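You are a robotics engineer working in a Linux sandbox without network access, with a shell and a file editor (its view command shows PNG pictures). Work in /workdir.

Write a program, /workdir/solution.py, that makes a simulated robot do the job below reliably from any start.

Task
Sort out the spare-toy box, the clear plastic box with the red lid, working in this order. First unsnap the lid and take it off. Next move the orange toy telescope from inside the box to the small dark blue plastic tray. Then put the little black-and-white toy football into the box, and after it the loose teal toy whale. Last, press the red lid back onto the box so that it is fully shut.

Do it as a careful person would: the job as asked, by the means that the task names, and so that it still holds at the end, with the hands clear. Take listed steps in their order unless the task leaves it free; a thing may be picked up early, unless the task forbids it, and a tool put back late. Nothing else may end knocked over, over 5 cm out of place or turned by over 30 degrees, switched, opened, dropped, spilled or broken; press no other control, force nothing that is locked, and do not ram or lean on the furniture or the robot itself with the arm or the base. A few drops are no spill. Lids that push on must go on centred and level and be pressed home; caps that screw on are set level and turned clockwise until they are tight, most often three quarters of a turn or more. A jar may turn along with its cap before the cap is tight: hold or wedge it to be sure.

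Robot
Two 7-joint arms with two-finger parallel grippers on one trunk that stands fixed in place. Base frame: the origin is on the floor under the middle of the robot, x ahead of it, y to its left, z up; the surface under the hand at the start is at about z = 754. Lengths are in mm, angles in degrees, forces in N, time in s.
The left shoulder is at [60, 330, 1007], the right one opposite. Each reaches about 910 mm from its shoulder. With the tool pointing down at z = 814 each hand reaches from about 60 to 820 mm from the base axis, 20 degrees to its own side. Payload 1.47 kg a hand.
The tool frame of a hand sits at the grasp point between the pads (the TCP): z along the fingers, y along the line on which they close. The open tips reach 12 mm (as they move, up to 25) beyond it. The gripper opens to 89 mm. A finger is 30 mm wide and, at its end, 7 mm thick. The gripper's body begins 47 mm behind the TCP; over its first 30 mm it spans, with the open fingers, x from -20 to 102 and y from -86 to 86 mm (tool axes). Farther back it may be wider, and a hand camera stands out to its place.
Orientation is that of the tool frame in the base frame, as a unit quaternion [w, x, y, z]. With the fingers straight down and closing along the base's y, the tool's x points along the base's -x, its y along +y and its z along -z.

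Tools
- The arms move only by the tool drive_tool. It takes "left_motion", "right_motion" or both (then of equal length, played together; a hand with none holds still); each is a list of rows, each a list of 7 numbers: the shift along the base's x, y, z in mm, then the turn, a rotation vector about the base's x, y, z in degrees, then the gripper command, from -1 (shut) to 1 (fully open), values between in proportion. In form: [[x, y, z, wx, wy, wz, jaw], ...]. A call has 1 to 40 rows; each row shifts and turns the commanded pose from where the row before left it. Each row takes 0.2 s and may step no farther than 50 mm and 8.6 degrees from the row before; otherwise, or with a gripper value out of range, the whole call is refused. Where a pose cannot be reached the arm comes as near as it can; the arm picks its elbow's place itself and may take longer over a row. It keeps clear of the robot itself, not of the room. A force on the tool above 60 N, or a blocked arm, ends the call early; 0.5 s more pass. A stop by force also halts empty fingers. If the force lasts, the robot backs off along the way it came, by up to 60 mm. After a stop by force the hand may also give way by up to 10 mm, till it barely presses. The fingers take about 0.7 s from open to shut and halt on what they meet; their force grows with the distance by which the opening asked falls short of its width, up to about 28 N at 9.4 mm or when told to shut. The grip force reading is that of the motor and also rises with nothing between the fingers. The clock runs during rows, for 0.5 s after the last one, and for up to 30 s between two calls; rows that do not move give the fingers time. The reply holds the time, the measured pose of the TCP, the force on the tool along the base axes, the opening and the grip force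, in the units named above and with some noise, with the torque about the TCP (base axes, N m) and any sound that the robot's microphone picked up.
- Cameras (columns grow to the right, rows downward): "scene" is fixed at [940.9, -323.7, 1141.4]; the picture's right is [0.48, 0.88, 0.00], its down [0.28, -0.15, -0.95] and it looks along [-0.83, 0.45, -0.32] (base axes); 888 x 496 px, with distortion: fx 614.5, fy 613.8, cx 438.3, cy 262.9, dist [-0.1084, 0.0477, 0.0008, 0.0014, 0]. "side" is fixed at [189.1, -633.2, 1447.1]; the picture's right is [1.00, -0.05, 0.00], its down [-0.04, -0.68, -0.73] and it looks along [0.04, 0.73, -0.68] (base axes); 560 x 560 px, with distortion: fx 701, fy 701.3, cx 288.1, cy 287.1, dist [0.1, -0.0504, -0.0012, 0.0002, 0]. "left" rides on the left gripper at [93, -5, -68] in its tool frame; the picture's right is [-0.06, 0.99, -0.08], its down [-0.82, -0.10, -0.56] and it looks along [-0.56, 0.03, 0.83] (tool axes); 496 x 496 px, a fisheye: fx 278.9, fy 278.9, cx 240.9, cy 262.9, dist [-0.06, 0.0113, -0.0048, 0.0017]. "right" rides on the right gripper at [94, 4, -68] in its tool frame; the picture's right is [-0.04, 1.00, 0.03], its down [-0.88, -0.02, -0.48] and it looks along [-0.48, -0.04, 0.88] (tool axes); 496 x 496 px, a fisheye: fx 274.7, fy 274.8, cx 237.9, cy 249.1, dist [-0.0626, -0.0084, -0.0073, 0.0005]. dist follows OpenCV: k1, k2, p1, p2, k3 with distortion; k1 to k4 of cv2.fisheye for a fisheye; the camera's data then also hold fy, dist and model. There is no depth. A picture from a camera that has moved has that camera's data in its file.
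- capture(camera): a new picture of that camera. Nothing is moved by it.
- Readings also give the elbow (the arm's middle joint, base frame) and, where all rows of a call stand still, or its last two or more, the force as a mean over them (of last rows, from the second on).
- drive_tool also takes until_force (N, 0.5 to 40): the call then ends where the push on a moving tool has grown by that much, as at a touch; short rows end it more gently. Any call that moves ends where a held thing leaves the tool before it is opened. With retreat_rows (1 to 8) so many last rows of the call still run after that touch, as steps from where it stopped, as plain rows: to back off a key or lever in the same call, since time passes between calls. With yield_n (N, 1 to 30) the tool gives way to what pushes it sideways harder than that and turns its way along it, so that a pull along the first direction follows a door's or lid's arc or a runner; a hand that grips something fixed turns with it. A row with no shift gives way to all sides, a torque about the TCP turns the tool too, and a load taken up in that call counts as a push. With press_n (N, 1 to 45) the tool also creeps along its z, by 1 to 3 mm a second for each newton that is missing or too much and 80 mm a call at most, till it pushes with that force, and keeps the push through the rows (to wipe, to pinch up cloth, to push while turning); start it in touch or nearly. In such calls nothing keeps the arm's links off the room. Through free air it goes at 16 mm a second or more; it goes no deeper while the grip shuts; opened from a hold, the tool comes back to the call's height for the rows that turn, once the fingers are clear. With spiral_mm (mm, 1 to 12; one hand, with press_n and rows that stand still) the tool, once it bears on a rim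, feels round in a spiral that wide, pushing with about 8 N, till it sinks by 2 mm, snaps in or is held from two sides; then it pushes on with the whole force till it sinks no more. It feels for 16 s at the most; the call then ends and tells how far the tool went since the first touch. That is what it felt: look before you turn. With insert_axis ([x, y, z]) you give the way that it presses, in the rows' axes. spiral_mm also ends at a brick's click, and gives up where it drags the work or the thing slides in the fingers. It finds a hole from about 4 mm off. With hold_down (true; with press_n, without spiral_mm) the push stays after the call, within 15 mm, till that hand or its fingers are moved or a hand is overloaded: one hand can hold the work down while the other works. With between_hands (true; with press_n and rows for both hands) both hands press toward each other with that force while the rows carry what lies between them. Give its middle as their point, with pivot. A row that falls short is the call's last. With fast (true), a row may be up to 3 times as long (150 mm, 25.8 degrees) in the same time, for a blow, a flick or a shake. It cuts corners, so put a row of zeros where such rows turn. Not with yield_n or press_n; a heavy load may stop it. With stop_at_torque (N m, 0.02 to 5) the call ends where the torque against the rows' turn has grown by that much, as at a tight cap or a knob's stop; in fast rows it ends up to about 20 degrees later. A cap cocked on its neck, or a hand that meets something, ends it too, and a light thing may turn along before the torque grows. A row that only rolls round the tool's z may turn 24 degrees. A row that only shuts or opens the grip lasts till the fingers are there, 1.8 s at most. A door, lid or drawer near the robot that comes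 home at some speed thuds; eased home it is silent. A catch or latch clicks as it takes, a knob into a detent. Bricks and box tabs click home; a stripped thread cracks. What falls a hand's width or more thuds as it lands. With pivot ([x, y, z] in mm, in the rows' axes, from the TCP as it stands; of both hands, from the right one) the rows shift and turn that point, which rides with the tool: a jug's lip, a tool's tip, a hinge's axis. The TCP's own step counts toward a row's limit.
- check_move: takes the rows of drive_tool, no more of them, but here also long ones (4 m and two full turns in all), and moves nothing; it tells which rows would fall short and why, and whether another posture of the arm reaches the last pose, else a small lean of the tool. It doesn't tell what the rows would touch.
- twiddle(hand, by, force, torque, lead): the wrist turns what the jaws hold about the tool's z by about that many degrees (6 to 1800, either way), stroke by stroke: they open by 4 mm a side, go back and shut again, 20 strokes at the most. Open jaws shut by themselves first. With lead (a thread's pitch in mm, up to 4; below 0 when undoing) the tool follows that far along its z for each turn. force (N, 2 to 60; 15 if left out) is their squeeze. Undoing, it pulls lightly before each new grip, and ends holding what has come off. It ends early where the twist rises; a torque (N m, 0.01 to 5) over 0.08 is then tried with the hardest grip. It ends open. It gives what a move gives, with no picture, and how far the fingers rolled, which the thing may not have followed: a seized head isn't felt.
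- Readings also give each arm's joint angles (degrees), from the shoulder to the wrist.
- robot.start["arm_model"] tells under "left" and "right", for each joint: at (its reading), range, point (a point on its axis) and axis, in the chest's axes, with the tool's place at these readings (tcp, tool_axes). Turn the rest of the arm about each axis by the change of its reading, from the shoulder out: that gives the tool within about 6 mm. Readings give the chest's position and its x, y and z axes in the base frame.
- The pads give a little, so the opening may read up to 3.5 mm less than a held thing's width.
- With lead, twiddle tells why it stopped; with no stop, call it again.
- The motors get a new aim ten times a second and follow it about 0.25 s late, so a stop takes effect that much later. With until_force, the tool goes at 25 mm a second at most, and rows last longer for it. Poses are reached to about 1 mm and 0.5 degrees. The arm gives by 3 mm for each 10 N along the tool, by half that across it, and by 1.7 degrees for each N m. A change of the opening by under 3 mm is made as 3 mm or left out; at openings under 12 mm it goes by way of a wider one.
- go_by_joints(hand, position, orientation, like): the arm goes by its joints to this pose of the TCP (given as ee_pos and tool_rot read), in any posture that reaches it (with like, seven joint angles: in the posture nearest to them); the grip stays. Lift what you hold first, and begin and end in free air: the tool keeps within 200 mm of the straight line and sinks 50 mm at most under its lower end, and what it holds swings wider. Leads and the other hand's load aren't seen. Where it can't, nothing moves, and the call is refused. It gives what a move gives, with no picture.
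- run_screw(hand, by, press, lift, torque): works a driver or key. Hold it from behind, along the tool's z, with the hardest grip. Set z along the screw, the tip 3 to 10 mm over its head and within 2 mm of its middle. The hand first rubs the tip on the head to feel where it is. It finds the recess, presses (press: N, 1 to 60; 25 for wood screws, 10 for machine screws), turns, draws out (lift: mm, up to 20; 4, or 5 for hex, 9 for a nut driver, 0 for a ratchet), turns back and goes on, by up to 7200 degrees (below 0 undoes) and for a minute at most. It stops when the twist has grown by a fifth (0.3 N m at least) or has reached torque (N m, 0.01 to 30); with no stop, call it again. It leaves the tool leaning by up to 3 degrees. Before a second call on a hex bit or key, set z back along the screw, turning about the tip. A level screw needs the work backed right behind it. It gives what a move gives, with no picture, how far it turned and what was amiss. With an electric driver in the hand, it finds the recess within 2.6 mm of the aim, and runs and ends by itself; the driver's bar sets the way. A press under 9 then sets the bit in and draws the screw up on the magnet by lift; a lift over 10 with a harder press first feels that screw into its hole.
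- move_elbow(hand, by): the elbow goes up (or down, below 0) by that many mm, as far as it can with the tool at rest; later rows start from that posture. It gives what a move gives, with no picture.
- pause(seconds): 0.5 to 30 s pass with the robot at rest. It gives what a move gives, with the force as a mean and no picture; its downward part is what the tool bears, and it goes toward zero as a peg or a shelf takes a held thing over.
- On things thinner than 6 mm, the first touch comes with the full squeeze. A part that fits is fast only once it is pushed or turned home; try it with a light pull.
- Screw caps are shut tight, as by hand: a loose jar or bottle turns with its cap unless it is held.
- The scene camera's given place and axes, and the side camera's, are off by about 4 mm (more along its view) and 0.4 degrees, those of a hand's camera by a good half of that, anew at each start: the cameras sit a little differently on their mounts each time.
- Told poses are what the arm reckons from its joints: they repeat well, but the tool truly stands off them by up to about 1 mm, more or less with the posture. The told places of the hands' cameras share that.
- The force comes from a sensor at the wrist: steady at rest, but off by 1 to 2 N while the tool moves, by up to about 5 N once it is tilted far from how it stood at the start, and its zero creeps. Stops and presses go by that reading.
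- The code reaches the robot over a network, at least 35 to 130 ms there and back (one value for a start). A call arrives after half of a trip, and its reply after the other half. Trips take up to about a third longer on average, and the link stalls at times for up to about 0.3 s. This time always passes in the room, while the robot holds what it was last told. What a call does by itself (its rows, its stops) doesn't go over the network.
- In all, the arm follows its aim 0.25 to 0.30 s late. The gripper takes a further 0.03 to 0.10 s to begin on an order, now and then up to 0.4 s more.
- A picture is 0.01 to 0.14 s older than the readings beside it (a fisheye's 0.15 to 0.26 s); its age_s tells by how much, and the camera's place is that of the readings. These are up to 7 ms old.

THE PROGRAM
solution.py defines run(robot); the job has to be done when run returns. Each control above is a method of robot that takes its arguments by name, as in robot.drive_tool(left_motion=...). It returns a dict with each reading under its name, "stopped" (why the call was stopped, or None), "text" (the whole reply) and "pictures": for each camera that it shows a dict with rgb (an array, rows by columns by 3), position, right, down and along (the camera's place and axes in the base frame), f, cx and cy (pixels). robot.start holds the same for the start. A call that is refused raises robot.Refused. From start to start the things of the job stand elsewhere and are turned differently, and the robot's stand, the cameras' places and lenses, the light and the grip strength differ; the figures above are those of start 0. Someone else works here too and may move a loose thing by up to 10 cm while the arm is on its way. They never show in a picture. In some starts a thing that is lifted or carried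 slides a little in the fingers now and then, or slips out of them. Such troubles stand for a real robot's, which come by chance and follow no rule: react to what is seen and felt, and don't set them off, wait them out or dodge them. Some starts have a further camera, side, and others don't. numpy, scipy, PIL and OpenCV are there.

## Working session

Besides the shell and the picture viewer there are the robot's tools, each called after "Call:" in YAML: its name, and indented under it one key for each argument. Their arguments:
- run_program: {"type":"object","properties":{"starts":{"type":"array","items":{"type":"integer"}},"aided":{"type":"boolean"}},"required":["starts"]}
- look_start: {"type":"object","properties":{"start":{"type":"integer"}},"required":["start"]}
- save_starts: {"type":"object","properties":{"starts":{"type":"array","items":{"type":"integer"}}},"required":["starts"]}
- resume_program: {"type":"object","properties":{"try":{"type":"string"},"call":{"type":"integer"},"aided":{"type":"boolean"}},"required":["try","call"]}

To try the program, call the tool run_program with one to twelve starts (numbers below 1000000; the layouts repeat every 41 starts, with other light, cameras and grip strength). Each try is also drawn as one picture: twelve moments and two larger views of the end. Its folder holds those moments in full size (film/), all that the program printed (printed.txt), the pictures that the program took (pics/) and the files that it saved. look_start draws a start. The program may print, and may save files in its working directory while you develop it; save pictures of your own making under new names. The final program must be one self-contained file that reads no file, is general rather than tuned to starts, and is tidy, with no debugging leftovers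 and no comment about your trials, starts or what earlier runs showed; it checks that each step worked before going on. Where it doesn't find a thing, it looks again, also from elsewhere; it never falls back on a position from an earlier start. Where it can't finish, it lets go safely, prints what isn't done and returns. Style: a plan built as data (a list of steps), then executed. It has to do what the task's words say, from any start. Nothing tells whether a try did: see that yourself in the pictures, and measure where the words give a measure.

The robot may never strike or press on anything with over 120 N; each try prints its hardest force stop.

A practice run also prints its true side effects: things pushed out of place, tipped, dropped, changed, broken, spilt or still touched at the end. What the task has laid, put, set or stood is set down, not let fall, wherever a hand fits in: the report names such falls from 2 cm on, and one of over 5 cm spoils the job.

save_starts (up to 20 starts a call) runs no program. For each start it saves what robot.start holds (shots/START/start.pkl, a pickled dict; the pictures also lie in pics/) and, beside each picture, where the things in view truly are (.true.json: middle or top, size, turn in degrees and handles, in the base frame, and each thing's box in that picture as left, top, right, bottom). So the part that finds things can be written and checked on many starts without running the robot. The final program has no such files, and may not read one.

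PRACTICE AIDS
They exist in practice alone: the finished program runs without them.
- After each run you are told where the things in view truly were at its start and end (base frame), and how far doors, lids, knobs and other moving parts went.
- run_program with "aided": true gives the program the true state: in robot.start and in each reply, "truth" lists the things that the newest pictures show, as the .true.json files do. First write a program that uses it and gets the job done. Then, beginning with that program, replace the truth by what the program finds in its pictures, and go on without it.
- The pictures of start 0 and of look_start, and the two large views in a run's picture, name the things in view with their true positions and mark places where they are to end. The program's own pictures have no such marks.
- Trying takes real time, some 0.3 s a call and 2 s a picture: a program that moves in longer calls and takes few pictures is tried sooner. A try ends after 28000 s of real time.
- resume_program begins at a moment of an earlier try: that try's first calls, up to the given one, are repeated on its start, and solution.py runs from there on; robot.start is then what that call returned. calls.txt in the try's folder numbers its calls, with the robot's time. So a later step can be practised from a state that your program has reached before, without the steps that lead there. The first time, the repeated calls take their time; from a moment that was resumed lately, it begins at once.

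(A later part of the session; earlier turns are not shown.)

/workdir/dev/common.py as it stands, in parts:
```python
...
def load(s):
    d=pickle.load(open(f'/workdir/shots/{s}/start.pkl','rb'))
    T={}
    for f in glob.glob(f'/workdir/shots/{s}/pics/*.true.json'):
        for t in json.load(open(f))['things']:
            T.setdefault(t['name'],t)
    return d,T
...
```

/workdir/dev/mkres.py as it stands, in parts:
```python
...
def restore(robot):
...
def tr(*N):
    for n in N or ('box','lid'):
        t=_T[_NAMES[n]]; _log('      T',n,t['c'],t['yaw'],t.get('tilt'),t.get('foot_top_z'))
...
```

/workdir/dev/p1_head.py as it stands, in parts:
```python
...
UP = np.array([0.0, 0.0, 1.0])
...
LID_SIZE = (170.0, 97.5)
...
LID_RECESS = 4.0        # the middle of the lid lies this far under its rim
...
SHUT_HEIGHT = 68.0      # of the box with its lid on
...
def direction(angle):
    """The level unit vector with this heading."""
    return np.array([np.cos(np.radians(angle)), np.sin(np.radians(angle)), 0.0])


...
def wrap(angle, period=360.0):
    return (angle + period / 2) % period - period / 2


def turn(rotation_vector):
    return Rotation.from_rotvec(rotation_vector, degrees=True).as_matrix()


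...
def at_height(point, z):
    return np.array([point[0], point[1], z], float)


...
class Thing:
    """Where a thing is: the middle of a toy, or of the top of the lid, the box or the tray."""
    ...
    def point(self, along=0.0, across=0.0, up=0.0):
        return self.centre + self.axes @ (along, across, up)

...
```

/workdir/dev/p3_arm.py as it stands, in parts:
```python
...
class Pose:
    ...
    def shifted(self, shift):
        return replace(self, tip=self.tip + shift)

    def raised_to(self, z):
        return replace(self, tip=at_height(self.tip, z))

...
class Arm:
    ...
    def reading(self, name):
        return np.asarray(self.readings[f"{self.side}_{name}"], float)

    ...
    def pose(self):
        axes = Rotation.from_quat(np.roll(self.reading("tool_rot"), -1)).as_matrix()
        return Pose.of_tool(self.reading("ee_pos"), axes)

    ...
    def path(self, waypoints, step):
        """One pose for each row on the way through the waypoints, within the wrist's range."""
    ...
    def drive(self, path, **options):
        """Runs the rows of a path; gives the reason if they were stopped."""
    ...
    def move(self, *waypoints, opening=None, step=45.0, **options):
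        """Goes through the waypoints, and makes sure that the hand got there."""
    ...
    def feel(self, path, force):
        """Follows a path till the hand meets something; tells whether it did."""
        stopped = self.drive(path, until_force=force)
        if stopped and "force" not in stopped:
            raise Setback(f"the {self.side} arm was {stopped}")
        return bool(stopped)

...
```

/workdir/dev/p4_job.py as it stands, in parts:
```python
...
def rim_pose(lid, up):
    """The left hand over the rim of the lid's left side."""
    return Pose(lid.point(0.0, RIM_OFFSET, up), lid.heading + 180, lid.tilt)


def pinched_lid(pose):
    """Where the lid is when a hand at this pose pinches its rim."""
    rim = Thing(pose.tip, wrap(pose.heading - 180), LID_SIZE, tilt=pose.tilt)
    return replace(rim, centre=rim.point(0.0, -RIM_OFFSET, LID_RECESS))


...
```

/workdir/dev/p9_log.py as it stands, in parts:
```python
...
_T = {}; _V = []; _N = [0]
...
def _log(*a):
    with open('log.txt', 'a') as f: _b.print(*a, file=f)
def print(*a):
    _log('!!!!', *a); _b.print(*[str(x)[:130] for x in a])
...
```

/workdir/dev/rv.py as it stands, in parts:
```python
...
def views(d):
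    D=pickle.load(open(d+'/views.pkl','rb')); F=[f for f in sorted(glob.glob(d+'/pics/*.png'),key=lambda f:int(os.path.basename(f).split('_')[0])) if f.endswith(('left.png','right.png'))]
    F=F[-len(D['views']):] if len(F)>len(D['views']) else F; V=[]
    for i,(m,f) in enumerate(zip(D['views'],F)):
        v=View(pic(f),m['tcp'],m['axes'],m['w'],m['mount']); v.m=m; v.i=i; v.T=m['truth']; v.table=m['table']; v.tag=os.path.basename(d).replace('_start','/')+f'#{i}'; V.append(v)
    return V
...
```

```bash
cd /workdir/dev && sed -n 331,700p p4_job.py; cat p9_log.py; cat mk; cat lg; cat mkres.py; cat x1.py
```

```text
                    + 10 * self.crowding(np.vstack([lane, body]), others, 6)
                    + 500 * (1 - self.map.bare_share(body)))

        shifts = itertools.product((-105, -75, -50, -30, -15, 0, 15, 30, 60, 100), repeat=2)
        return min((replace(box, centre=box.centre + (*shift, 0), heading=box.heading + swing)
                    for shift in shifts for swing in (-24, -16, -8, 0, 8, 16, 28, 45)), key=cost)

    def slide_box(self, place):
        """Slides the box over the table by the pinched lid."""
        box = self.things["box"]
        if level_distance(place.centre, box.centre) + abs(place.heading - box.heading) > 1:
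            goal = rim_pose(place, 0).raised_to(self.left.aim.tip[2])
            stages = [self.left.aim.toward(goal, share) for share in np.linspace(0.1, 1, 10)]
            self.left.move(*stages, step=6.0)
            self.things["box"] = place

    def hold_box(self):
        box, high, low = self.things["box"], self.table + 100, self.table + 15
        beside = holding_pose(box, -90, -160, high)
        self.travel(self.right, replace(beside, tilt=np.zeros(3)), FULL_OPENING)
        self.held[self.right] = "box"
        self.right.move(beside, holding_pose(box, -88, 0, high), step=30.0)
        self.right.move(holding_pose(box, -88, 0, low), step=5.0, until_force=5)
        self.right.move(holding_pose(box, -35, 0, low), step=5.0, until_force=6)
        if abs(self.right.set_jaws(0) - BOX_SIZE[1] + 10) > 8:
            raise Setback("the right hand has no hold of the box")

    def release_box(self):
        box, high = self.things["box"], self.table + 100
        beside = holding_pose(box, -90, -160, high)
        self.right.set_jaws(FULL_OPENING)
        if self.right.aim.tip[2] < high - 10:
            self.right.move(holding_pose(box, -90, 0, self.right.aim.tip[2] + 3), step=15.0)
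            self.right.move(holding_pose(box, -90, 0, high), step=30.0)
        self.right.move(beside, replace(beside, tilt=np.zeros(3)))
        del self.held[self.right]

    def lift_lid(self):
        """Lifts the pinched lid till its tabs clear the box, and levels it."""
        start = self.left.aim
        level = max(self.table + SHUT_HEIGHT + 26, start.tip[2])
        self.left.move(start.raised_to(min(start.tip[2] + 15, level)),
                       Pose(at_height(start.tip, level), start.heading), step=12.0)

    def set_lid_aside(self):
        self.lift_lid()
        box, lid = self.things["box"], pinched_lid(self.left.aim)
        lid.heading = box.heading
        lid.centre = at_height(self.free_place("lid", lid, box.point(0, 135)), lid.centre[2])
        self.left.move(rim_pose(lid, -LID_RECESS), step=25.0)
        lid.centre[2] = self.table + LID_HEIGHT + LID_TAB
        self.things["lid"] = lid
        self.left.touch_down(lid.centre[2] - LID_RECESS, beyond=14.0)
        self.release(self.left)

    def shut_box(self):
        if not (self.attempt and self.lies_on_box(self.locate_lid()) and self.seat_lid()):
            self.put_on_lid()
        self.return_box()
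        self.press_lid()

    def put_on_lid(self):
        if not self.lies_aside(self.things["lid"]):
            self.take_off_lid()
        box = self.locate(self.left, "box", self.overview, PINCH_OPENING)
        self.pinch(self.locate_lid())
        self.lift_lid()
        self.lower_lid(Thing(at_height(box.centre, self.table + SHUT_HEIGHT), box.heading, LID_SIZE))
        if not (self.lies_on_box(self.locate_lid()) and self.seat_lid()):
            raise Setback("the lid does not sit on the box")

    def lower_lid(self, seat):
        """Lines up the pinched lid over its seat by sight, and lowers it."""
        self.left.move(rim_pose(seat, 24), step=25.0)
        hand = self.left.pose
        lid = fit_lid(self.left.look(), pinched_lid(hand), (0.01, 5.0))
        if lid.score < 0.55:
            raise Setback("the lid has shifted in the fingers")
        swing = seat.axes @ lid.axes.T
        goal = Pose.of_tool(seat.centre + swing @ (hand.tcp - lid.centre), swing @ hand.axes)
        aside = -2.5 * direction(seat.heading)
        self.left.move(goal.shifted(aside + 25 * UP), step=10.0)
        way = self.left.path([goal.shifted(aside + 13 * UP), goal.shifted(12 * UP)], 2.0)
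        if not self.left.drive(way, until_force=1.5):
            self.left.touch_down(goal.tip[2] + 1, force=1.5)
        self.things["lid"] = seat
        self.release(self.left)

    def lies_on_box(self, lid):
        return lid.centre[2] > self.table + SHUT_HEIGHT - 8 and np.linalg.norm(lid.tilt) < 16

    def touch_lid(self, along=0.0):
        """Puts the shut fingers on the lid; gives how far over its shut height it stands."""
        lid = self.things["lid"]
        recess = self.table + SHUT_HEIGHT - LID_RECESS
        pose = Pose(at_height(lid.point(along), recess + 26), lid.heading + 180)
        self.travel(self.left, pose, 0)
        return self.left.touch_down(recess + 1) + 1

    def seat_lid(self):
        """Rubs the lid round in a small spiral till it has dropped over the rim of the box."""
        proud = self.touch_lid()
        for radius in (3.5, 6.0):
            if proud < 3.5:
                break
            start = self.left.aim
            spiral = [start.shifted(radius * min(0.4 + 0.15 * row, 1)
                                    * direction(start.heading + 45 * row)) for row in range(14)]
            self.left.drive(spiral + [start], press_n=3)
            proud += self.left.pose.tip[2] - start.tip[2]
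        return abs(proud) < 3.5

    def return_box(self):
        """Slides the box back, if it had to be moved far to be held and its place is free."""
        home, held_at = self.box_home, self.box_held_at
        far = (level_distance(held_at.centre, home.centre) > 32
               or abs(held_at.heading - home.heading) > 18)
        still_there = level_distance(self.things["lid"].centre, held_at.centre) < 25
        free = not self.crowding(patch(home.centre, home.heading, (-75, 75), (-38, 38)), ["tray"], 0)
        if far and still_there and free:
            self.pinch(replace(self.locate_lid(), tilt=np.zeros(3)))
            self.slide_box(home)
            self.things["lid"] = pinched_lid(self.left.aim)
            self.release(self.left)
            self.locate_lid()

    def press_lid(self):
        for along, force in ((0, 40), (0, 45), (-50, 45), (50, 45)):
            if abs(self.touch_lid(along)) > 3.5:
                raise Setback("the lid does not sit level")
            self.left.drive([self.left.aim] * 10, press_n=force)
            self.left.move(self.left.pose.shifted(20 * UP), step=6.0)
            if [sound for sound in self.sounds if sound in ("pop", "snap")][-1:] == ["snap"]:
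                self.lid_shut = True
                return
        raise Setback("the lid did not snap home")

    # ---- the toys

    def move_toy(self, name, container):
        if name == "telescope" and not self.attempt:
            box = self.things["box"]
            self.things[name] = replace(box, heading=box.heading + 90)
        for sought in (name, container):
            if sought not in self.things:
                self.search(self.right, sought)
        ends = self.things[name].centre, self.things[container].centre
        reaches = [max(map(arm.radius, ends)) for arm in (self.left, self.right)]
        arm = self.right if reaches[1] < max(reaches[0], UPRIGHT_REACH) else self.left
        self.pick(arm, name)
        self.put(arm, name, container)
        self.locate_container(arm, container)
        self.spot(name, [self.view], self.things[container].centre, 130)
        if not self.lies_in(name, container):
            raise Setback(f"the {name} is not in the {container}")

    def pick(self, arm, name):
        def grip_heading(toy):
            slack = 300.0 if name == "football" else 12.0
            obstacles = [other for other in self.things if other != name]
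            return self.best_heading(arm, toy.centre + toy.bulk, toy.heading, slack, obstacles)

        def viewpoint(toy):
            return self.peering_pose(arm, toy, grip_heading(toy))

        toy = self.locate(arm, name, viewpoint, TOY_OPENING)
        if "box" in self.things and self.things["box"].gap(toy.centre) < 100:
            self.spot("box", [self.view], toy.centre, 160)
        floor = self.table + FLOOR_HEIGHT * any(self.lies_in(name, c) for c in CONTAINERS)
        tip = at_height(toy.centre + toy.bulk, self.table + BOX_HEIGHT + 12)
        arm.move(arm.over(tip, grip_heading(toy)))
        if arm.touch_down(floor) > 6:
            arm.move(arm.aim.raised_to(self.table + TRAVEL_HEIGHT), step=20.0)
            raise Setback(f"the fingers did not get down beside the {name}")
        arm.move(arm.aim.shifted(1.5 * UP))
        if arm.set_jaws(0) < 7:
            self.release(arm)
            raise Setback(f"the fingers missed the {name}")
        self.held[arm] = name
        arm.move(arm.aim.raised_to(self.table + TRAVEL_HEIGHT), step=15.0)

    def put(self, arm, name, container):
        for _ in range(3):
            place = self.locate_container(arm, container)
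            inmates = [toy for toy in TOYS if toy != name and toy in self.things
                       and self.lies_in(toy, container)]
            for toy in inmates:
                self.spot(toy, [self.view], place.centre, 90)
            spots = [place.point(along) for along in ((-30, 30) if container == "box" else (0,))]
            spot = min(spots, key=lambda spot: self.crowding(spot[None], inmates, 60))
            tip = at_height(spot, self.table + BOX_HEIGHT + 12)
            arm.move(arm.over(tip, self.heading_in(arm, container)))
            if arm.touch_down(self.table + FLOOR_HEIGHT + 1.5) < 7:
                self.things[name] = replace(self.things[name], centre=arm.aim.tip)
                self.release(arm)
                return
            arm.move(arm.aim.raised_to(self.table + TRAVEL_HEIGHT), step=15.0)
        raise Setback(f"there is no room for the {name} in the {container}")

    def set_toy_aside(self, arm, name):
        toy = self.things[name]
        toy.centre = self.free_place(name, replace(toy, size=(70.0, 70.0)), toy.centre)
        heading = self.best_heading(arm, toy.centre, 0.0, 300.0)
        self.travel(arm, arm.over(at_height(toy.centre, self.table + TRAVEL_HEIGHT), heading))
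        arm.touch_down(self.table + 1.5)
        self.release(arm)


# -------------------------------------------------------------------------------------- plan

@dataclass(frozen=True)
class Step:
    title: str
    action: Callable
    arguments: tuple = ()
    attempts: int = 6


PLAN = [
    Step("look over the table", Job.survey, attempts=2),
    Step("unsnap the lid and take it off", Job.take_off_lid),
    Step("move the telescope to the tray", Job.move_toy, ("telescope", "tray")),
    Step("put the football into the box", Job.move_toy, ("football", "box")),
    Step("put the whale into the box", Job.move_toy, ("whale", "box")),
    Step("press the lid back onto the box", Job.shut_box),
]
FINISH = Step("take the hands clear", Job.withdraw, attempts=3)


def run(robot):
    job = Job(robot)
    undone = list(itertools.dropwhile(job.perform, PLAN))
    if not job.perform(FINISH):
        undone.append(FINISH)
    for step in undone:
        print(f"Not done: {step.title}")


# ==== development logging ====
import builtins as _b, pickle as _pk, traceback as _tb, sys as _sys
np.set_printoptions(precision=1, suppress=True, linewidth=250)
_T = {}; _V = []; _N = [0]
_NAMES = {'lid': 'lid', 'box': 'spare toy box', 'tray': 'toy tray', 'telescope': 'toy telescope', 'football': 'toy football', 'whale': 'toy whale'}
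def _log(*a):
    with open('log.txt', 'a') as f: _b.print(*a, file=f)
def print(*a):
    _log('!!!!', *a); _b.print(*[str(x)[:130] for x in a])
def _who():
    f = _sys._getframe(); o = []
    while f:
        if f.f_code.co_name in vars(Job) and f.f_code.co_name != 'perform': o.append(f.f_code.co_name)
        f = f.f_back
    return '<'.join(o[:2])
_take = Arm.take_in
def _take_in(s, r):
    _take(s, r); _N[0] += 1
    tr = r.get('truth') or []
    if isinstance(tr, dict): tr = tr.get('things', [])
    for t in tr:
        if t['name'] in _NAMES.values():
            t = dict(t); t['c'] = np.array(t.get('centre', t.get('top')), float); o = _T.get(t['name'])
            if o is None or np.linalg.norm(o['c'] - t['c']) > 2.5 or abs(o.get('tilt', 0) - t.get('tilt', 0)) > 1.5 and t['name'] == 'lid':
                _log('      TRUTH', t['name'], t['c'], t['yaw'], t.get('tilt'), t.get('foot_top_z'))
            _T[t['name']] = t
    if not r.get('pictures'):
        ex = [l[:110] for l in r['text'].split('\n') if not l.startswith(('left_', 'right_', 'chest', 'time_s', 'left joints', 'right joints', 'stopped in')) and l]
        st = r['stopped'] or ''
        _log(_N[0], r['time_s'], _who(), s.side[0].upper(), s.pose.tip, f'h{s.pose.heading:.0f} F', s.reading('contact_force'), f'w{s.opening} q', np.rint(s.reading('joint angles')).astype(int), 'TOUCH' if 'force on the tool changed' in st else st[:90], *ex)
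Arm.take_in = _take_in
_look = Arm.look
def _look2(s):
    v = _look(s); v.n = _N[0]
    _V.append(dict(n=_N[0], who=_who(), side=s.side, tcp=v.tcp, axes=v.tool_axes, w=s.opening, mount=s.mount.copy(), table=_J[0].table, truth=dict(_T), things=_pk.loads(_pk.dumps({k: vars(t) for k, t in _J[0].things.items()}))))
    _log(_N[0], 'LOOK #%d' % (len(_V) - 1), s.side)
    return v
Arm.look = _look2
def _err(name, t):
    o = f'{name} {t.centre} h{t.heading:.1f} tilt{t.tilt[:2]} s{t.score:.2f}'
    T = _T.get(_NAMES[name])
    if T: o += f" ERR {t.centre[:2] - T['c'][:2]} {wrap(t.heading - T['yaw'], 180):.1f}"
    return o
_spot = Job.spot
def _spot2(s, name, *a):
    t = _spot(s, name, *a); _log('      spot', _err(name, t) if t else name + ' NONE'); return t
Job.spot = _spot2
_fit = fit_lid
def fit_lid(view, lid, *a):
    t = _fit(view, lid, *a)
    if a: _log('      fit', _err('lid', t), 'moved', t.centre - lid.centre)
    return t
_J = []
_perform = Job.perform
def _perform2(s, step):
    _J[:] = [s]; _log('==== ', step.title)
    try: return _perform(s, step)
    except Exception: _log(_tb.format_exc()); raise
    finally:
        _log('     table', round(s.table, 1), 'mounts', s.left.mount, s.right.mount)
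        _pk.dump(dict(views=_V, map=s.map and {k: np.packbits(v) for k, v in vars(s.map).items() if k != 'grid'}), open('views.pkl', 'wb'))
Job.perform = _perform2
#!/bin/bash
cd /workdir/dev
cat p1_head.py <(echo) p2_find.py p3_arm.py p4_job.py > full.py
if [ "$1" = clean ]; then cp full.py ../solution.py; else cat full.py p9_log.py $@ > ../solution.py; fi
python3 -c "import sys; sys.dont_write_bytecode=True; sys.path.insert(0,'..'); import solution"; wc -l full.py
#!/bin/bash
cat /workdir/runs/$1*start$2/log.txt | sed 's/  */ /g; s/\[ /[/g; s/ \]/]/g; s/\.\([] ]\)/\1/g; s/\.0\b//g; s/-0\([] ]\)/0\1/g; s/spare toy //; s/stopped in row \([0-9]*\) ([a-z]* hand): the held thing left.*/LOST r\1/' | if [ -z "$3" ]; then sed 's/ q \[[^]]*\]//'; else cat; fi
# usage: mkres.py script.py RUNDIR:VIEW ...   -> solution.py with embedded states, keyed by order
import sys,pickle,base64,zlib,subprocess,re,numpy as np
from common import load
st=[]
for a in sys.argv[2:]:
    r,i=a.split(':'); D=pickle.load(open(f'../runs/{r}/views.pkl','rb')); m=D['views'][int(i)]; print(a,'resume at call',m['n'])
    st.append(dict(m=m,map=D['map'],key=a))
open('res.py','w').write('''
import base64,zlib
_ST=_pk.loads(zlib.decompress(base64.b64decode(%r)))
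def restore(robot):
    e=min(_ST,key=lambda e:np.linalg.norm(e['m']['tcp']-robot.start[e['m']['side']+'_ee_pos'])); m=e['m']
    if 'arm_model' not in robot.start: robot.start['arm_model']={'left':{'point':[[60,330,0]]},'right':{'point':[[60,-330,0]]}}
    J=Job(robot); _J[:]=[J]; J.table=m['table']; J.things={k:Thing(**v) for k,v in m['things'].items()}; _T.update(m['truth'])
    J.arms[m['side']].mount[:]=m['mount']; J.key=e['key']
    J.map=TableMap.__new__(TableMap); J.map.grid=Grid(*WORKSPACE,2.)
    for k,v in e['map'].items(): setattr(J.map,k,np.unpackbits(v)[:np.prod(J.map.grid.shape)].reshape(J.map.grid.shape)>0)
    J.calibrate=lambda *a:J.table
    return J
def tr(*N):
    for n in N or ('box','lid'):
        t=_T[_NAMES[n]]; _log('      T',n,t['c'],t['yaw'],t.get('tilt'),t.get('foot_top_z'))
'''%base64.b64encode(zlib.compress(pickle.dumps(st)))+open(sys.argv[1]).read())
subprocess.run(['./mk','res.py'])
def run(robot):
    J=restore(robot); {'012_start20':unsnap,'012_start12':hook,'012_start6':whale}[J.key.split(':')[0]](J)
def unsnap(J):
    L,R=J.left,J.right
    lid=J.locate_lid(); lid=replace(lid,tilt=np.zeros(3))
    J.pinch(lid); lid=pinched_lid(L.pose); J.table=lid.centre[2]-SHUT_HEIGHT
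    J.things['box']=Thing(at_height(lid.centre,J.table+BOX_HEIGHT),lid.heading,BOX_SIZE)
    J.slide_box(J.holding_place()); u=direction(J.things['box'].heading); g=L.aim
    L.set_jaws(22); L.move(g.shifted(12*UP)); L.move(g.shifted(12*UP-40*u)); L.touch_down(g.tip[2],2.); L.move(L.aim.shifted(-.7*UP)); L.set_jaws(0)
    try: J.hold_box()
    finally: J.robot.capture(camera='scene'); R.look()
    for i in range(16):
        st=L.drive(L.path([L.aim.shifted(1.5*UP)],1.))
        _log('    TL',L.reading('torque')*100,'FR',R.reading('contact_force'),R.reading('torque')*100,R.opening,R.reading('grip_force'),L.reading('grip_force')); tr('box')
        if st or 'pop' in J.sounds: break
    J.robot.capture(camera='scene'); L.look()
def hook(J):
    L=J.left; J.lid_shut=False; J.held[L]='lid'; box=J.things['box']
    seat=Thing(at_height(box.centre,J.table+SHUT_HEIGHT+1),box.heading,LID_SIZE)
    for du,dv,da in [(0,0,0),(1.5,1.5,0),(-1.5,-1.5,0),(0,0,1.5),(0,2.5,0),(0,-1,-1.5)]:
        _log('CASE',du,dv,da)
        s=replace(seat,centre=seat.point(du,dv),heading=seat.heading+da); u=direction(s.heading); hinge=s.point(-81,0,-8.5)
        def at(th,back,up):
            t=-th*direction(s.heading+90)
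            return rim_pose(replace(s,centre=hinge+turn(t)@(s.centre-hinge)-back*u+up*UP,tilt=t),-LID_RECESS)
        L.move(at(8,7,24),step=10)
        L.feel(L.path([at(8,7,12)],4)+[at(8,7,z) for z in np.arange(10.5,4.4,-1.5)],1.5); _log('   T',L.reading('torque')*100); tr()
        L.drive(L.path([at(8,-2,4.5)],1.5)); tr()
        L.feel([at(th,-2+.5*(8-th)/8,2+2.5*th/8) for th in np.arange(7,-.1,-1)]+[at(0,-1.5,z) for z in np.arange(1,-6,-1.)],2.5); _log('   T',L.reading('torque')*100,'proud',L.pose.tip[2]-J.table-64); tr()
        ok=L.pose.tip[2]-J.table-64<3
        if ok:
            l=pinched_lid(L.pose); seat=replace(seat,centre=at_height(l.centre,seat.centre[2]),heading=l.heading)
        L.move(L.aim.raised_to(J.table+92),step=8)
def whale(J):
    R=J.right; J.lid_shut=False
    for rel,along,lat,op,up in [(90,7,2,38,1),(90,7,-3,38,1),(82,7,-3,38,0),(90,7,2,38,0),(98,4,-3,38,.5),(5,1,-3,54,2.5),(-8,3,-3,54,2.5),(15,-1,-3,54,2.5)]:
        R.look(); t=_T['toy whale']; _log('CASE',rel,along,lat,up); h=t['yaw']+rel
        if abs(R.roll(Pose(t['c'],h)))>100: h+=180
        p=Pose(at_height(t['c']+along*direction(t['yaw']+90)+lat*direction(t['yaw']),J.table+22),h)
        R.move(p,opening=op); R.touch_down(J.table,beyond=9)
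        if up: R.move(R.aim.shifted(up*UP))
        R.set_jaws(0); tr('whale')
        if R.drive(R.path([p,p.shifted((0,-60,0)),p],30)): continue
        tr('whale'); R.touch_down(J.table+1); R.set_jaws(R.opening+12); R.move(p.shifted(15*UP))
```

```bash
cd /workdir/dev && ./lg 012 12 | sed -n '/^12[5-9] /,$p' | cut -c1-190 | head -150; python3 - <<'E'
import pickle
D=pickle.load(open('../runs/012_start12/views.pkl','rb'))
print([(i,v['n'],v['who']) for i,v in enumerate(D['views'])])
E
```

```text
125 235.5 travel<pinch L [419.9 342.9 796.2] h179 F [0.4 0 0.2] w23.2 
126 LOOK #26 left
 fit lid [418.1 299.4 775.6] h-1.6 tilt[0.3 3.1] s0.98 ERR [1.1 0.4] 0.4 moved [0.2 -0.2 -0.3]
127 236.8 pinch<put_on_lid L [419.1 342.2 783.6] h179 F [0.4 0.2 0.1] w23.2 
128 239.7 pinch<put_on_lid L [419.1 342.5 768.4] h179 F [0.2 -0.2 1.1] w22.8 TOUCH
129 240.5 pinch<put_on_lid L [419.1 342.5 768.2] h179 F [-0.3 -0.1 2.9] w22.8 
130 241.5 pinch<put_on_lid L [419.4 342.6 768.1] h179 F [-1.1 0.4 5] w12 
 TRUTH lid [417 299 841] 179 2 [830, 851]
131 243.7 lift_lid<put_on_lid L [418.8 342.8 844.7] h179 F [0.3 0.1 -0.1] w12 
 TRUTH lid [410 158 839] 178 2 [828, 849]
132 245.5 lower_lid<put_on_lid L [412.1 201.6 842.5] h178 F [0.4 0 0.2] w12 
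133 LOOK #27 left
 fit lid [409.9 158.6 851.3] h-1.7 tilt[-0.3 0.3] s0.96 ERR [-0.1 0.6] 0.3 moved [-0.6 0 4.5]
 TRUTH lid [409 159 831] 177 1 [821, 841]
134 246.7 lower_lid<put_on_lid L [411.5 202.5 834.7] h177 F [0 0 0.3] w12 
 TRUTH lid [409 159 820] 177 1 [810, 830]
135 248.7 lower_lid<put_on_lid L [411.6 203 824] h177 F [0.1 0.2 1] w12 TOUCH
 TRUTH lid [409 160 815] 177 4 [800, 830]
136 249.7 release<lower_lid L [411.5 202.7 823.3] h177 F [0.1 -0.3 0.6] w22.8 
137 250.7 release<lower_lid L [411.4 202.9 847.9] h177 F [0.1 -0.3 0.3] w23.2 
138 251.9 travel<locate L [345.4 162 893.1] h178 F [0.5 -0.3 -0.1] w23.2 
139 LOOK #28 left
 spot lid [408.3 160 826.7] h-2.6 tilt[0.4 -5] s0.99 ERR [-0.7 0] 0.4
140 253.6 travel<touch_lid L [408.1 160.6 840.1] h177 F [0.3 -0.1 0.7] w0 
141 256 touch_lid<seat_lid L [408 159.8 819.6] h177 F [0 -0.1 0.9] w0 TOUCH
142 259.6 seat_lid<put_on_lid L [407.8 159.5 819.6] h177 F [0.1 0 0.4] w0 
143 263.2 seat_lid<put_on_lid L [408.3 159.5 819.5] h177 F [0.7 0.2 2.3] w0 
!!!! press the lid back onto the box: the lid does not sit on the box
144 263.9 travel<locate L [407.9 159.1 835.5] h177 F [0.2 0 0.1] w0 
145 265.1 travel<locate L [343.6 162.9 901.8] h177 F [0.4 0.1 0.2] w22 
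146 LOOK #29 left
 spot lid [408.1 160 826.6] h-2.7 tilt[0.2 -5.2] s0.99 ERR [-0.9 0] 0.3
147 266.8 travel<touch_lid L [408.5 160 840.5] h177 F [0.5 -0.4 0.4] w0 
148 269.3 touch_lid<seat_lid L [408.1 160.2 819.7] h177 F [0 -0.1 1.2] w0 TOUCH
149 272.9 seat_lid<shut_box L [408.1 160.3 819.7] h177 F [0.3 0 0.7] w0 
150 276.5 seat_lid<shut_box L [408.1 159.5 819.7] h177 F [0.6 0.5 2.3] w0 
151 277.3 travel<locate L [408.2 160.5 835.8] h177 F [0.1 -0.2 0.4] w0 
152 278.5 travel<locate L [342.6 162.7 900.4] h177 F [0.2 -0.2 0.1] w22 
153 LOOK #30 left
 spot lid [408.4 159.8 826.9] h-2.6 tilt[0.1 -5.1] s0.99 ERR [-0.6 -0.2] 0.4
154 280.4 travel<pinch L [408.5 202.2 847.2] h177 F [0.4 -0.9 0.6] w22 
155 LOOK #31 left
 fit lid [409 159.8 826.9] h-2.3 tilt[0.1 -5] s1.00 ERR [0 -0.2] 0.7 moved [0.7 0 0]
156 281.7 pinch<take_off_lid L [410.7 203 834.5] h178 F [0.4 -0.1 0.4] w22 
157 284.6 pinch<take_off_lid L [411.7 202.8 819.7] h178 F [0.6 0.2 1.1] w22 TOUCH
158 285.4 pinch<take_off_lid L [411.8 202.6 819.6] h178 F [0.4 0.5 2.7] w22 
159 286.4 pinch<take_off_lid L [411.5 202.4 819.9] h178 F [0.7 -1.1 2.6] w12 
 TRUTH lid [408 160 839] 178 1 [830, 848]
160 287.6 lift_lid<set_lid_aside L [410.9 202.7 844.4] h178 F [0.2 -0.4 -0.2] w12 
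 TRUTH lid [415 295 839] 178 1 [829, 848]
161 289.5 set_lid_aside<let_go L [416.9 338.2 843.9] h178 F [0.3 0 0.2] w12 
 TRUTH lid [415 294 767] 178 1 [758, 777]
162 294.4 set_lid_aside<let_go L [417.8 337.6 772.3] h178 F [0.4 -0.2 0.6] w12 TOUCH
 TRUTH lid [416 295 763] 178 3 [750, 777]
163 295.4 release<set_lid_aside L [417.7 337.6 772.2] h178 F [0.5 -0.3 0.2] w22.8 
164 296.8 release<set_lid_aside L [417.4 337.2 836.1] h178 F [0.3 0 0.7] w23.2 
165 297.9 travel<locate L [350.2 297.1 852.6] h178 F [0.6 0 0.5] w23.2 
166 LOOK #32 left
 spot lid [416.2 295.4 775.6] h-1.7 tilt[0.2 3.1] s1.00 ERR [0.2 0.4] 0.3
167 300.1 travel<locate L [345.4 162 889.6] h178 F [0.4 0 -0.1] w23.2 
168 LOOK #33 left
 spot box [411.3 159.8 814.7] h-1.8 tilt[0 0] s0.99 ERR [0.3 0.8] 0.2
169 302 travel<locate L [350.5 298 850.9] h178 F [0.5 0 0.8] w23.2 
170 LOOK #34 left
 spot lid [416.5 295.4 775.1] h-1.7 tilt[0.2 3.1] s1.00 ERR [0.5 0.4] 0.3
171 303.8 travel<pinch L [419.3 339.2 835.7] h178 F [0.3 -0.3 0.4] w23.2 
172 305 travel<pinch L [419.6 338 795.5] h178 F [0.4 -0.2 0.5] w23.2 
173 LOOK #35 left
 fit lid [416.1 295.7 775.5] h-1.4 tilt[0 3] s1.00 ERR [0.1 0.7] 0.6 moved [-0.4 0.3 0.3]
174 306.4 pinch<put_on_lid L [416.6 338 783.1] h178 F [0.5 -0.5 0.5] w22.8 
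175 309.2 pinch<put_on_lid L [417 338.3 768.2] h178 F [0.3 -0.4 0.9] w23.2 TOUCH
176 310 pinch<put_on_lid L [417 338.3 768] h178 F [0 -0.1 2.7] w22.8 
177 311.2 pinch<put_on_lid L [417.2 338.4 768] h178 F [1 0 2.7] w12 
178 312.4 lift_lid<put_on_lid L [417.3 339 803.8] h179 F [0.5 -0.4 0.5] w0 LOST r5
!!!! press the lid back onto the box: the left arm was LOST r5
179 313.4 travel<locate L [416.7 338.6 835] h179 F [0.5 -0.2 0.2] w0 
180 314.4 travel<locate L [351.1 297.3 850.2] h179 F [0.3 -0.3 0.4] w22 
181 LOOK #36 left
 spot lid [414.9 297 775.5] h-2 tilt[0.6 2.9] s1.00 ERR [-0.1 0] 0
182 316.8 travel<locate L [346.6 161.3 889.1] h178 F [0.4 -0.2 0] w22 
183 LOOK #37 left
 spot box [411.2 159.7 814.7] h-1.8 tilt[0 0] s0.99 ERR [0.2 0.7] 0.2
184 318.6 travel<locate L [349.6 299.6 850] h178 F [0.4 -0.3 0.6] w22 
185 LOOK #38 left
 spot lid [415 296.6 775.8] h-1.9 tilt[0.5 2.9] s1.00 ERR [0 -0.4] 0.1
186 320.4 travel<pinch L [417.6 339.6 835.6] h178 F [0.5 -0.3 0.4] w22 
187 321.6 travel<pinch L [417.9 339.7 795.3] h178 F [0.3 -0.4 0.4] w22 
188 LOOK #39 left
 fit lid [415.5 297.2 775.8] h-1.7 tilt[0.2 2.9] s1.00 ERR [0.5 0.2] 0.3 moved [0.5 0.6 0.1]
189 323 pinch<put_on_lid L [416.2 339.6 784.1] h178 F [0.6 -0.2 0.5] w22 
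190 325.8 pinch<put_on_lid L [416.3 339.8 768.2] h178 F [0.2 0 1] w22 TOUCH
191 326.6 pinch<put_on_lid L [416.4 339.9 768] h178 F [0.1 0.1 2.6] w22 
192 327.6 pinch<put_on_lid L [416.5 339.9 768.1] h178 F [-0.1 0.1 3.5] w12 
 TRUTH lid [415 297 840] 178 0 [831, 849]
193 329.8 lift_lid<put_on_lid L [416.5 340 845] h178 F [0.5 0.1 0.2] w12 
 TRUTH lid [412 159 837] 178 0 [828, 846]
194 331.6 lower_lid<put_on_lid L [413.2 202.2 841.8] h178 F [0.4 -0.2 -0.1] w12 
195 LOOK #40 left
 fit lid [411.5 159.3 849.1] h-1.5 tilt[0 0.4] s0.95 ERR [0.5 0.3] 0.5 moved [-0.2 0.1 3.3]
 TRUTH lid [409 159 831] 178 0 [822, 839]
196 332.8 lower_lid<put_on_lid L [410.8 202.2 835.7] h178 F [0.4 -0.1 -0.1] w12 
 TRUTH lid [410 159 819] 178 0 [810, 827]
197 335.1 lower_lid<put_on_lid L [411.6 202 823.3] h178 F [0.7 0.2 0.5] w12 TOUCH
 TRUTH lid [411 159 811] 178 0 [802, 819]
198 336 release<lower_lid L [411.5 202 823.3] h178 F [0.5 0.2 0.7] w22.8 
199 337 release<lower_lid L [411.2 202.7 849.1] h178 F [0.4 -0.2 0.4] w23.2 
200 338 travel<locate L [345.9 162.4 892.9] h178 F [0.6 -0.2 -0.2] w23.2 
201 LOOK #41 left
 spot lid [410.1 158.9 822.5] h-1.6 tilt[0.8 -0.7] s0.99 ERR [-0.9 -0.1] 0.4
202 339.7 travel<touch_lid L [410.4 158.9 840.9] h178 F [1.1 -0.3 0.2] w0 
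203 342.8 touch_lid<seat_lid L [410.6 159 814.5] h178 F [0.2 0.1 0.9] w0 TOUCH
204 343.6 travel<touch_lid L [410.1 158.6 840.5] h179 F [0.3 0 0.5] w0 
205 346.7 touch_lid<press_lid L [410.1 158.7 814.2] h179 F [0.6 -0.1 0.9] w0 TOUCH
206 349.3 press_lid<shut_box L [413.3 157 812.6] h179 F [-11.2 5.1 39.5] w0 heard: snap
207 350.7 press_lid<shut_box L [410 158.8 813.4] h179 F [0.5 0 1] w0 
!!!! press the lid back onto the box: the left hand fell short of its aim
208 351.7 travel<locate L [409.9 158.8 835.8] h179 F [0.2 -0.1 0.1] w0 
209 352.7 travel<locate L [344.8 161.1 896.8] h179 F [0.3 -0.2 0] w22 
210 LOOK #42 left
 spot lid [411 158.7 821] h-1.8 tilt[0.6 -0.9] s0.99 ERR [-1 0.7] 0.2
211 354.4 travel<touch_lid L [411 159.3 840.6] h179 F [0.6 -0.3 1.1] w0 
212 357.7 touch_lid<seat_lid L [411 159.1 813.3] h179 F [0.7 -0.4 0.9] w0 TOUCH
213 358.4 travel<touch_lid L [410.6 158.9 840.5] h178 F [0.6 -0.3 0.1] w0 
214 361.7 touch_lid<press_lid L [410.9 158.7 813.3] h178 F [0.8 -0.3 0.8] w0 TOUCH
215 364.2 press_lid<shut_box L [414.2 157 812.4] h178 F [-11.2 5.2 39.5] w0 
216 365.6 press_lid<shut_box L [410.8 158.2 813.2] h178 F [0.8 -0.2 1] w0 
!!!! press the lid back onto the box: the left hand fell short of its aim
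217 366.6 travel<locate L [411 158.2 836] h178 F [0.4 -0.3 0.5] w0 
218 367.6 travel<locate L [345.8 161.1 895.7] h178 F [0.3 -0.3 0.2] w22 
219 LOOK #43 left
 spot lid [412.3 158 821] h-1.7 tilt[0.6 -0.7] s0.99 ERR [-0.7 0] 0.3
220 369.4 travel<touch_lid L [412.4 158.5 840.2] h179 F [0.2 -0.1 0.1] w0 
221 372.8 touch_lid<seat_lid L [412.4 158.4 813.2] h179 F [0.5 -0.4 0.8] w0 TOUCH
222 373.5 travel<touch_lid L [412.7 157.8 840.4] h179 F [0.6 -0.3 0.7] w0 
223 376.8 touch_lid<press_lid L [412.8 158 813.2] h179 F [0.5 -0.4 0.9] w0 TOUCH
224 379.4 press_lid<shut_box L [415.9 156.3 812.5] h179 F [-11.4 5.3 39.5] w0 
225 380.8 press_lid<shut_box L [412.5 157.6 813.3] h179 F [0.2 -0.3 0.8] w0 
!!!! press the lid back onto the box: the left hand fell short of its aim
226 381.8 travel<locate L [412.4 158 835.6] h179 F [0.6 -0.1 0.6] w0 
227 382.8 travel<locate L [347.7 160.1 895.9] h178 F [0.7 -0.1 0.3] w22 
228 LOOK #44 left
 spot lid [413.2 157.3 821] h-1.7 tilt[0.5 -0.7] s0.99 ERR [-0.8 0.3] 0.3
229 384.5 travel<touch_lid L [413.1 157.9 840.2] h178 F [0.7 -0.1 0.9] w0 
230 387.7 touch_lid<seat_lid L [413.3 157.5 813.4] h178 F [0.2 -0.3 0.9] w0 TOUCH
231 388.5 travel<touch_lid L [412.3 157.7 839.8] h179 F [0.4 -0.1 0.6] w0 
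232 391.8 touch_lid<press_lid L [413.4 157.4 813.2] h179 F [0.3 0 1.4] w0 TOUCH
233 394.4 press_lid<shut_box L [416.5 155.8 812.4] h179 F [-9.8 5.6 39.3] w0 
234 395.8 press_lid<shut_box L [412.7 157 813.2] h179 F [0.7 0 1.2] w0 
!!!! press the lid back onto the box: the left hand fell short of its aim
 table 750.5 mounts [-1.2 1.2 -2.1 0 0.2 -0.1] [-2.4 5 2.8 0.1 -0.2 -0.2]
[(0, 1, 'survey'), (1, 2, 'survey'), (2, 4, 'survey'), (3, 6, 'survey'), (4, 8, 'survey'), (5, 11, 'locate<locate_lid'), (6, 13, 'pinch<take_off_lid'), (7, 36, 'locate<locate_lid'), (8, 39, 'locate<pick'), (9, 46, 'locate<locate_container'), (10, 52, 'locate<locate_container'), (11, 54, 'locate<pick'), (12, 61, 'locate<locate_container'), (13, 67, 'locate<locate_container'), (14, 69, 'locate<pick'), (15, 77, 'locate<pick'), (16, 79, 'search<locate'), (17, 81, 'search<locate'), (18, 83, 'locate<pick'), (19, 88, 'locate<pick'), (20, 93, 'locate<pick'), (21, 105, 'locate<pick'), (22, 112, 'locate<locate_container'), (23, 118, 'locate<locate_container'), (24, 121, 'locate<put_on_lid'), (25, 123, 'locate<locate_lid'), (26, 126, 'pinch<put_on_lid'), (27, 133, 'lower_lid<put_on_lid'), (28, 139, 'locate<locate_lid'), (29, 146, 'locate<locate_lid'), (30, 153, 'locate<locate_lid'), (31, 155, 'pinch<take_off_lid'), (32, 166, 'locate<locate_lid'), (33, 168, 'locate<put_on_lid'), (34, 170, 'locate<locate_lid'), (35, 173, 'pinch<put_on_lid'), (36, 181, 'locate<locate_lid'), (37, 183, 'locate<put_on_lid'), (38, 185, 'locate<locate_lid'), (39, 188, 'pinch<put_on_lid'), (40, 195, 'lower_lid<put_on_lid'), (41, 201, 'locate<locate_lid'), (42, 210, 'locate<locate_lid'), (43, 219, 'locate<locate_lid'), (44, 228, 'locate<locate_lid')]
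```

```bash
cd /workdir/dev && cat > x2.py <<'E'
def run(robot):
    J=restore(robot); hook(J)
def hook(J):
    L=J.left; L.asked_opening=0; J.lid_shut=False; J.held[L]='lid'; box=J.things['box']
    def trueseat():
        t=_T['spare toy box']; return Thing(at_height(t['c'],J.table+SHUT_HEIGHT+1),wrap(t['yaw'],180),LID_SIZE)
    seat=Thing(at_height(box.centre,J.table+SHUT_HEIGHT+1),box.heading,LID_SIZE)
    for du,dv,da in [(0,0,0),(1.5,1.5,0),(-1.5,-1.5,0),(0,0,1.5),(0,2.5,0),(0,-2.5,0),(0,-1,-1.5)]:
        _log('CASE',du,dv,da)
        s=replace(seat,centre=seat.point(du,dv),heading=seat.heading+da); u=direction(s.heading); hinge=s.point(-81,0,-8.5)
        def at(th,back,up):
            t=-th*direction(s.heading+90)
            return rim_pose(replace(s,centre=hinge+turn(t)@(s.centre-hinge)-back*u+up*UP,tilt=t),-LID_RECESS)
        L.move(at(8,7,24),step=10)
        L.feel(L.path([at(8,7,12)],4)+[at(8,7,z) for z in np.arange(10.5,4.4,-1.5)],1.5); _log('   T',L.reading('torque')*100); tr()
        L.drive(L.path([at(8,-2,4.5)],1.5)); tr()
        L.feel([at(th,-2+.5*(8-th)/8,2+2.5*th/8) for th in np.arange(7,-.1,-1)]+[at(0,-1.5,z) for z in np.arange(1,-6,-1.)],2.5); _log('   T',L.reading('torque')*100,'proud',L.pose.tip[2]-J.table-64); tr()
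        ok=L.pose.tip[2]-J.table-64<3
        if ok:
            l=pinched_lid(L.pose); seat=replace(seat,centre=at_height(l.centre,seat.centre[2]),heading=l.heading)
        else: seat=trueseat()
        L.move(L.aim.raised_to(J.table+92),step=8)
        if L.opening<5: return
    for du,dv,da in [(0,0,0),(1.5,0,0),(-1.5,0,0),(0,1.5,0),(0,-1.5,0)]:
        _log('VCASE',du,dv,da)
        s=replace(seat,centre=seat.point(du,dv),heading=seat.heading+da); g=rim_pose(s,-LID_RECESS)
        L.move(g.shifted(26*UP),step=10)
        for F in (1.5,3):
            L.feel([g.shifted(z*UP) for z in np.arange(L.aim.tip[2]-g.tip[2]-1.5,-6,-1.5)],F); _log('   T',L.reading('torque')*100,'proud',L.pose.tip[2]-J.table-64); tr()
            ok=L.pose.tip[2]-J.table-64<3
            if ok: break
        if ok:
            l=pinched_lid(L.pose); seat=replace(seat,centre=at_height(l.centre,seat.centre[2]),heading=l.heading)
        L.move(L.aim.raised_to(J.table+92),step=8)
        if L.opening<5: return
E
python3 mkres.py x2.py 012_start12:27
```

```text
1280 full.py
012_start12:27 resume at call 133
```

Call:
resume_program:
  try: "012_start12"
  call: 133
  aided: true

```text
start 12: the program ran to its end; ended at 334 s after 55 calls; force stops 0; side effects: spares box/cap is still touched; picture: runs/016_start12/film.png
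truly, at the start (base frame, mm): spare toy box middle [412.0, 164.0, 780.0], turned 170.0 degrees; toy telescope middle [412.0, 164.0, 764.0], turned 80.0 degrees; toy tray top [403.0, -178.0, 754.0], turned 168.0 degrees; toy football middle [363.0, 49.0, 758.0], turned -143.0 degrees; spares box top [412.0, 164.0, 754.0], turned 170.0 degrees; toy whale middle [422.0, -64.0, 758.0], turned -157.0 degrees; lid middle [412.0, 164.0, 809.0], turned 170.0 degrees; small tray middle [403.0, -178.0, 762.0], turned 168.0 degrees; ink-stained blank top lid tab middle [585.0, 434.0, 750.0], turned to 0.0 degrees (shut 0.0, open 90.0); ink-stained blank top right dust flap middle [569.0, 457.0, 752.0], turned to 0.0 degrees (shut -30.0, open 110.0); ink-stained blank top lid middle [590.0, 447.0, 750.0], turned to 90.0 degrees (shut 0.0, open 100.0); ink-stained blank top left dust flap middle [629.0, 437.0, 751.0], turned to -0.0 degrees (shut -30.0, open 110.0); ink-stained blank side panel middle [585.0, 505.0, 752.0], turned to 3.0 degrees (shut 3.0, open 90.0); wrapped card stack middle [717.0, 272.0, 781.0], turned 159.0 degrees; wrapped card stack middle [716.0, 271.0, 773.0], turned 160.0 degrees; ink-stained blank front panel middle [624.0, 492.0, 752.0], turned to 3.0 degrees (shut 1.0, open 179.0)
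truly, at the end (base frame, mm): spare toy box middle [430.0, 154.0, 780.0], turned 178.0 degrees; toy telescope middle [411.0, -180.0, 764.0], turned -12.0 degrees; toy tray top [403.0, -178.0, 754.0], turned 168.0 degrees; toy football middle [400.0, 157.0, 762.0], turned 122.0 degrees; spares box top [430.0, 154.0, 754.0], turned 178.0 degrees; toy whale middle [459.0, 144.0, 762.0], turned -12.0 degrees; lid middle [430.0, 153.0, 839.0], turned 178.0 degrees; wrapped card stack middle [717.0, 193.0, 781.0], turned -112.0 degrees; wrapped card stack middle [717.0, 192.0, 773.0], turned -111.0 degrees; wrapped card stack middle [717.0, 193.0, 764.0], turned -112.0 degrees; wrapped card stack middle [717.0, 192.0, 756.0], turned -111.0 degrees; ink-stained blank top lid tab middle [585.0, 434.0, 750.0], turned to 0.0 degrees (shut 0.0, open 90.0); wrapped card stack middle [717.0, 272.0, 781.0], turned 159.0 degrees; wrapped card stack middle [716.0, 271.0, 773.0], turned 160.0 degrees; ink-stained blank top right dust flap middle [569.0, 457.0, 752.0], turned to 0.0 degrees (shut -30.0, open 110.0); ink-stained blank top lid middle [590.0, 447.0, 750.0], turned to 90.0 degrees (shut 0.0, open 100.0)
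truly, parts that move: ink-stained blank top lid tab turns from 0 (shut) to 90 (open) degrees: 0 at the start, 0 to 0 on the way, 0 at the end; ink-stained blank top right dust flap turns from -30 (shut) to 110 (open) degrees: 0 at the start, 0 to 0 on the way, 0 at the end; ink-stained blank top lid turns from 0 (shut) to 100 (open) degrees: 90 at the start, 90 to 90 on the way, 90 at the end; ink-stained blank top left dust flap turns from -30 (shut) to 110 (open) degrees: -0 at the start, -0 to -0 on the way, -0 at the end; ink-stained blank side panel turns from 3 (shut) to 90 (open) degrees: 3 at the start, 3 to 3 on the way, 3 at the end; ink-stained blank front panel turns from 1 (shut) to 179 (open) degrees: 3 at the start, 3 to 3 on the way, 3 at the end
```

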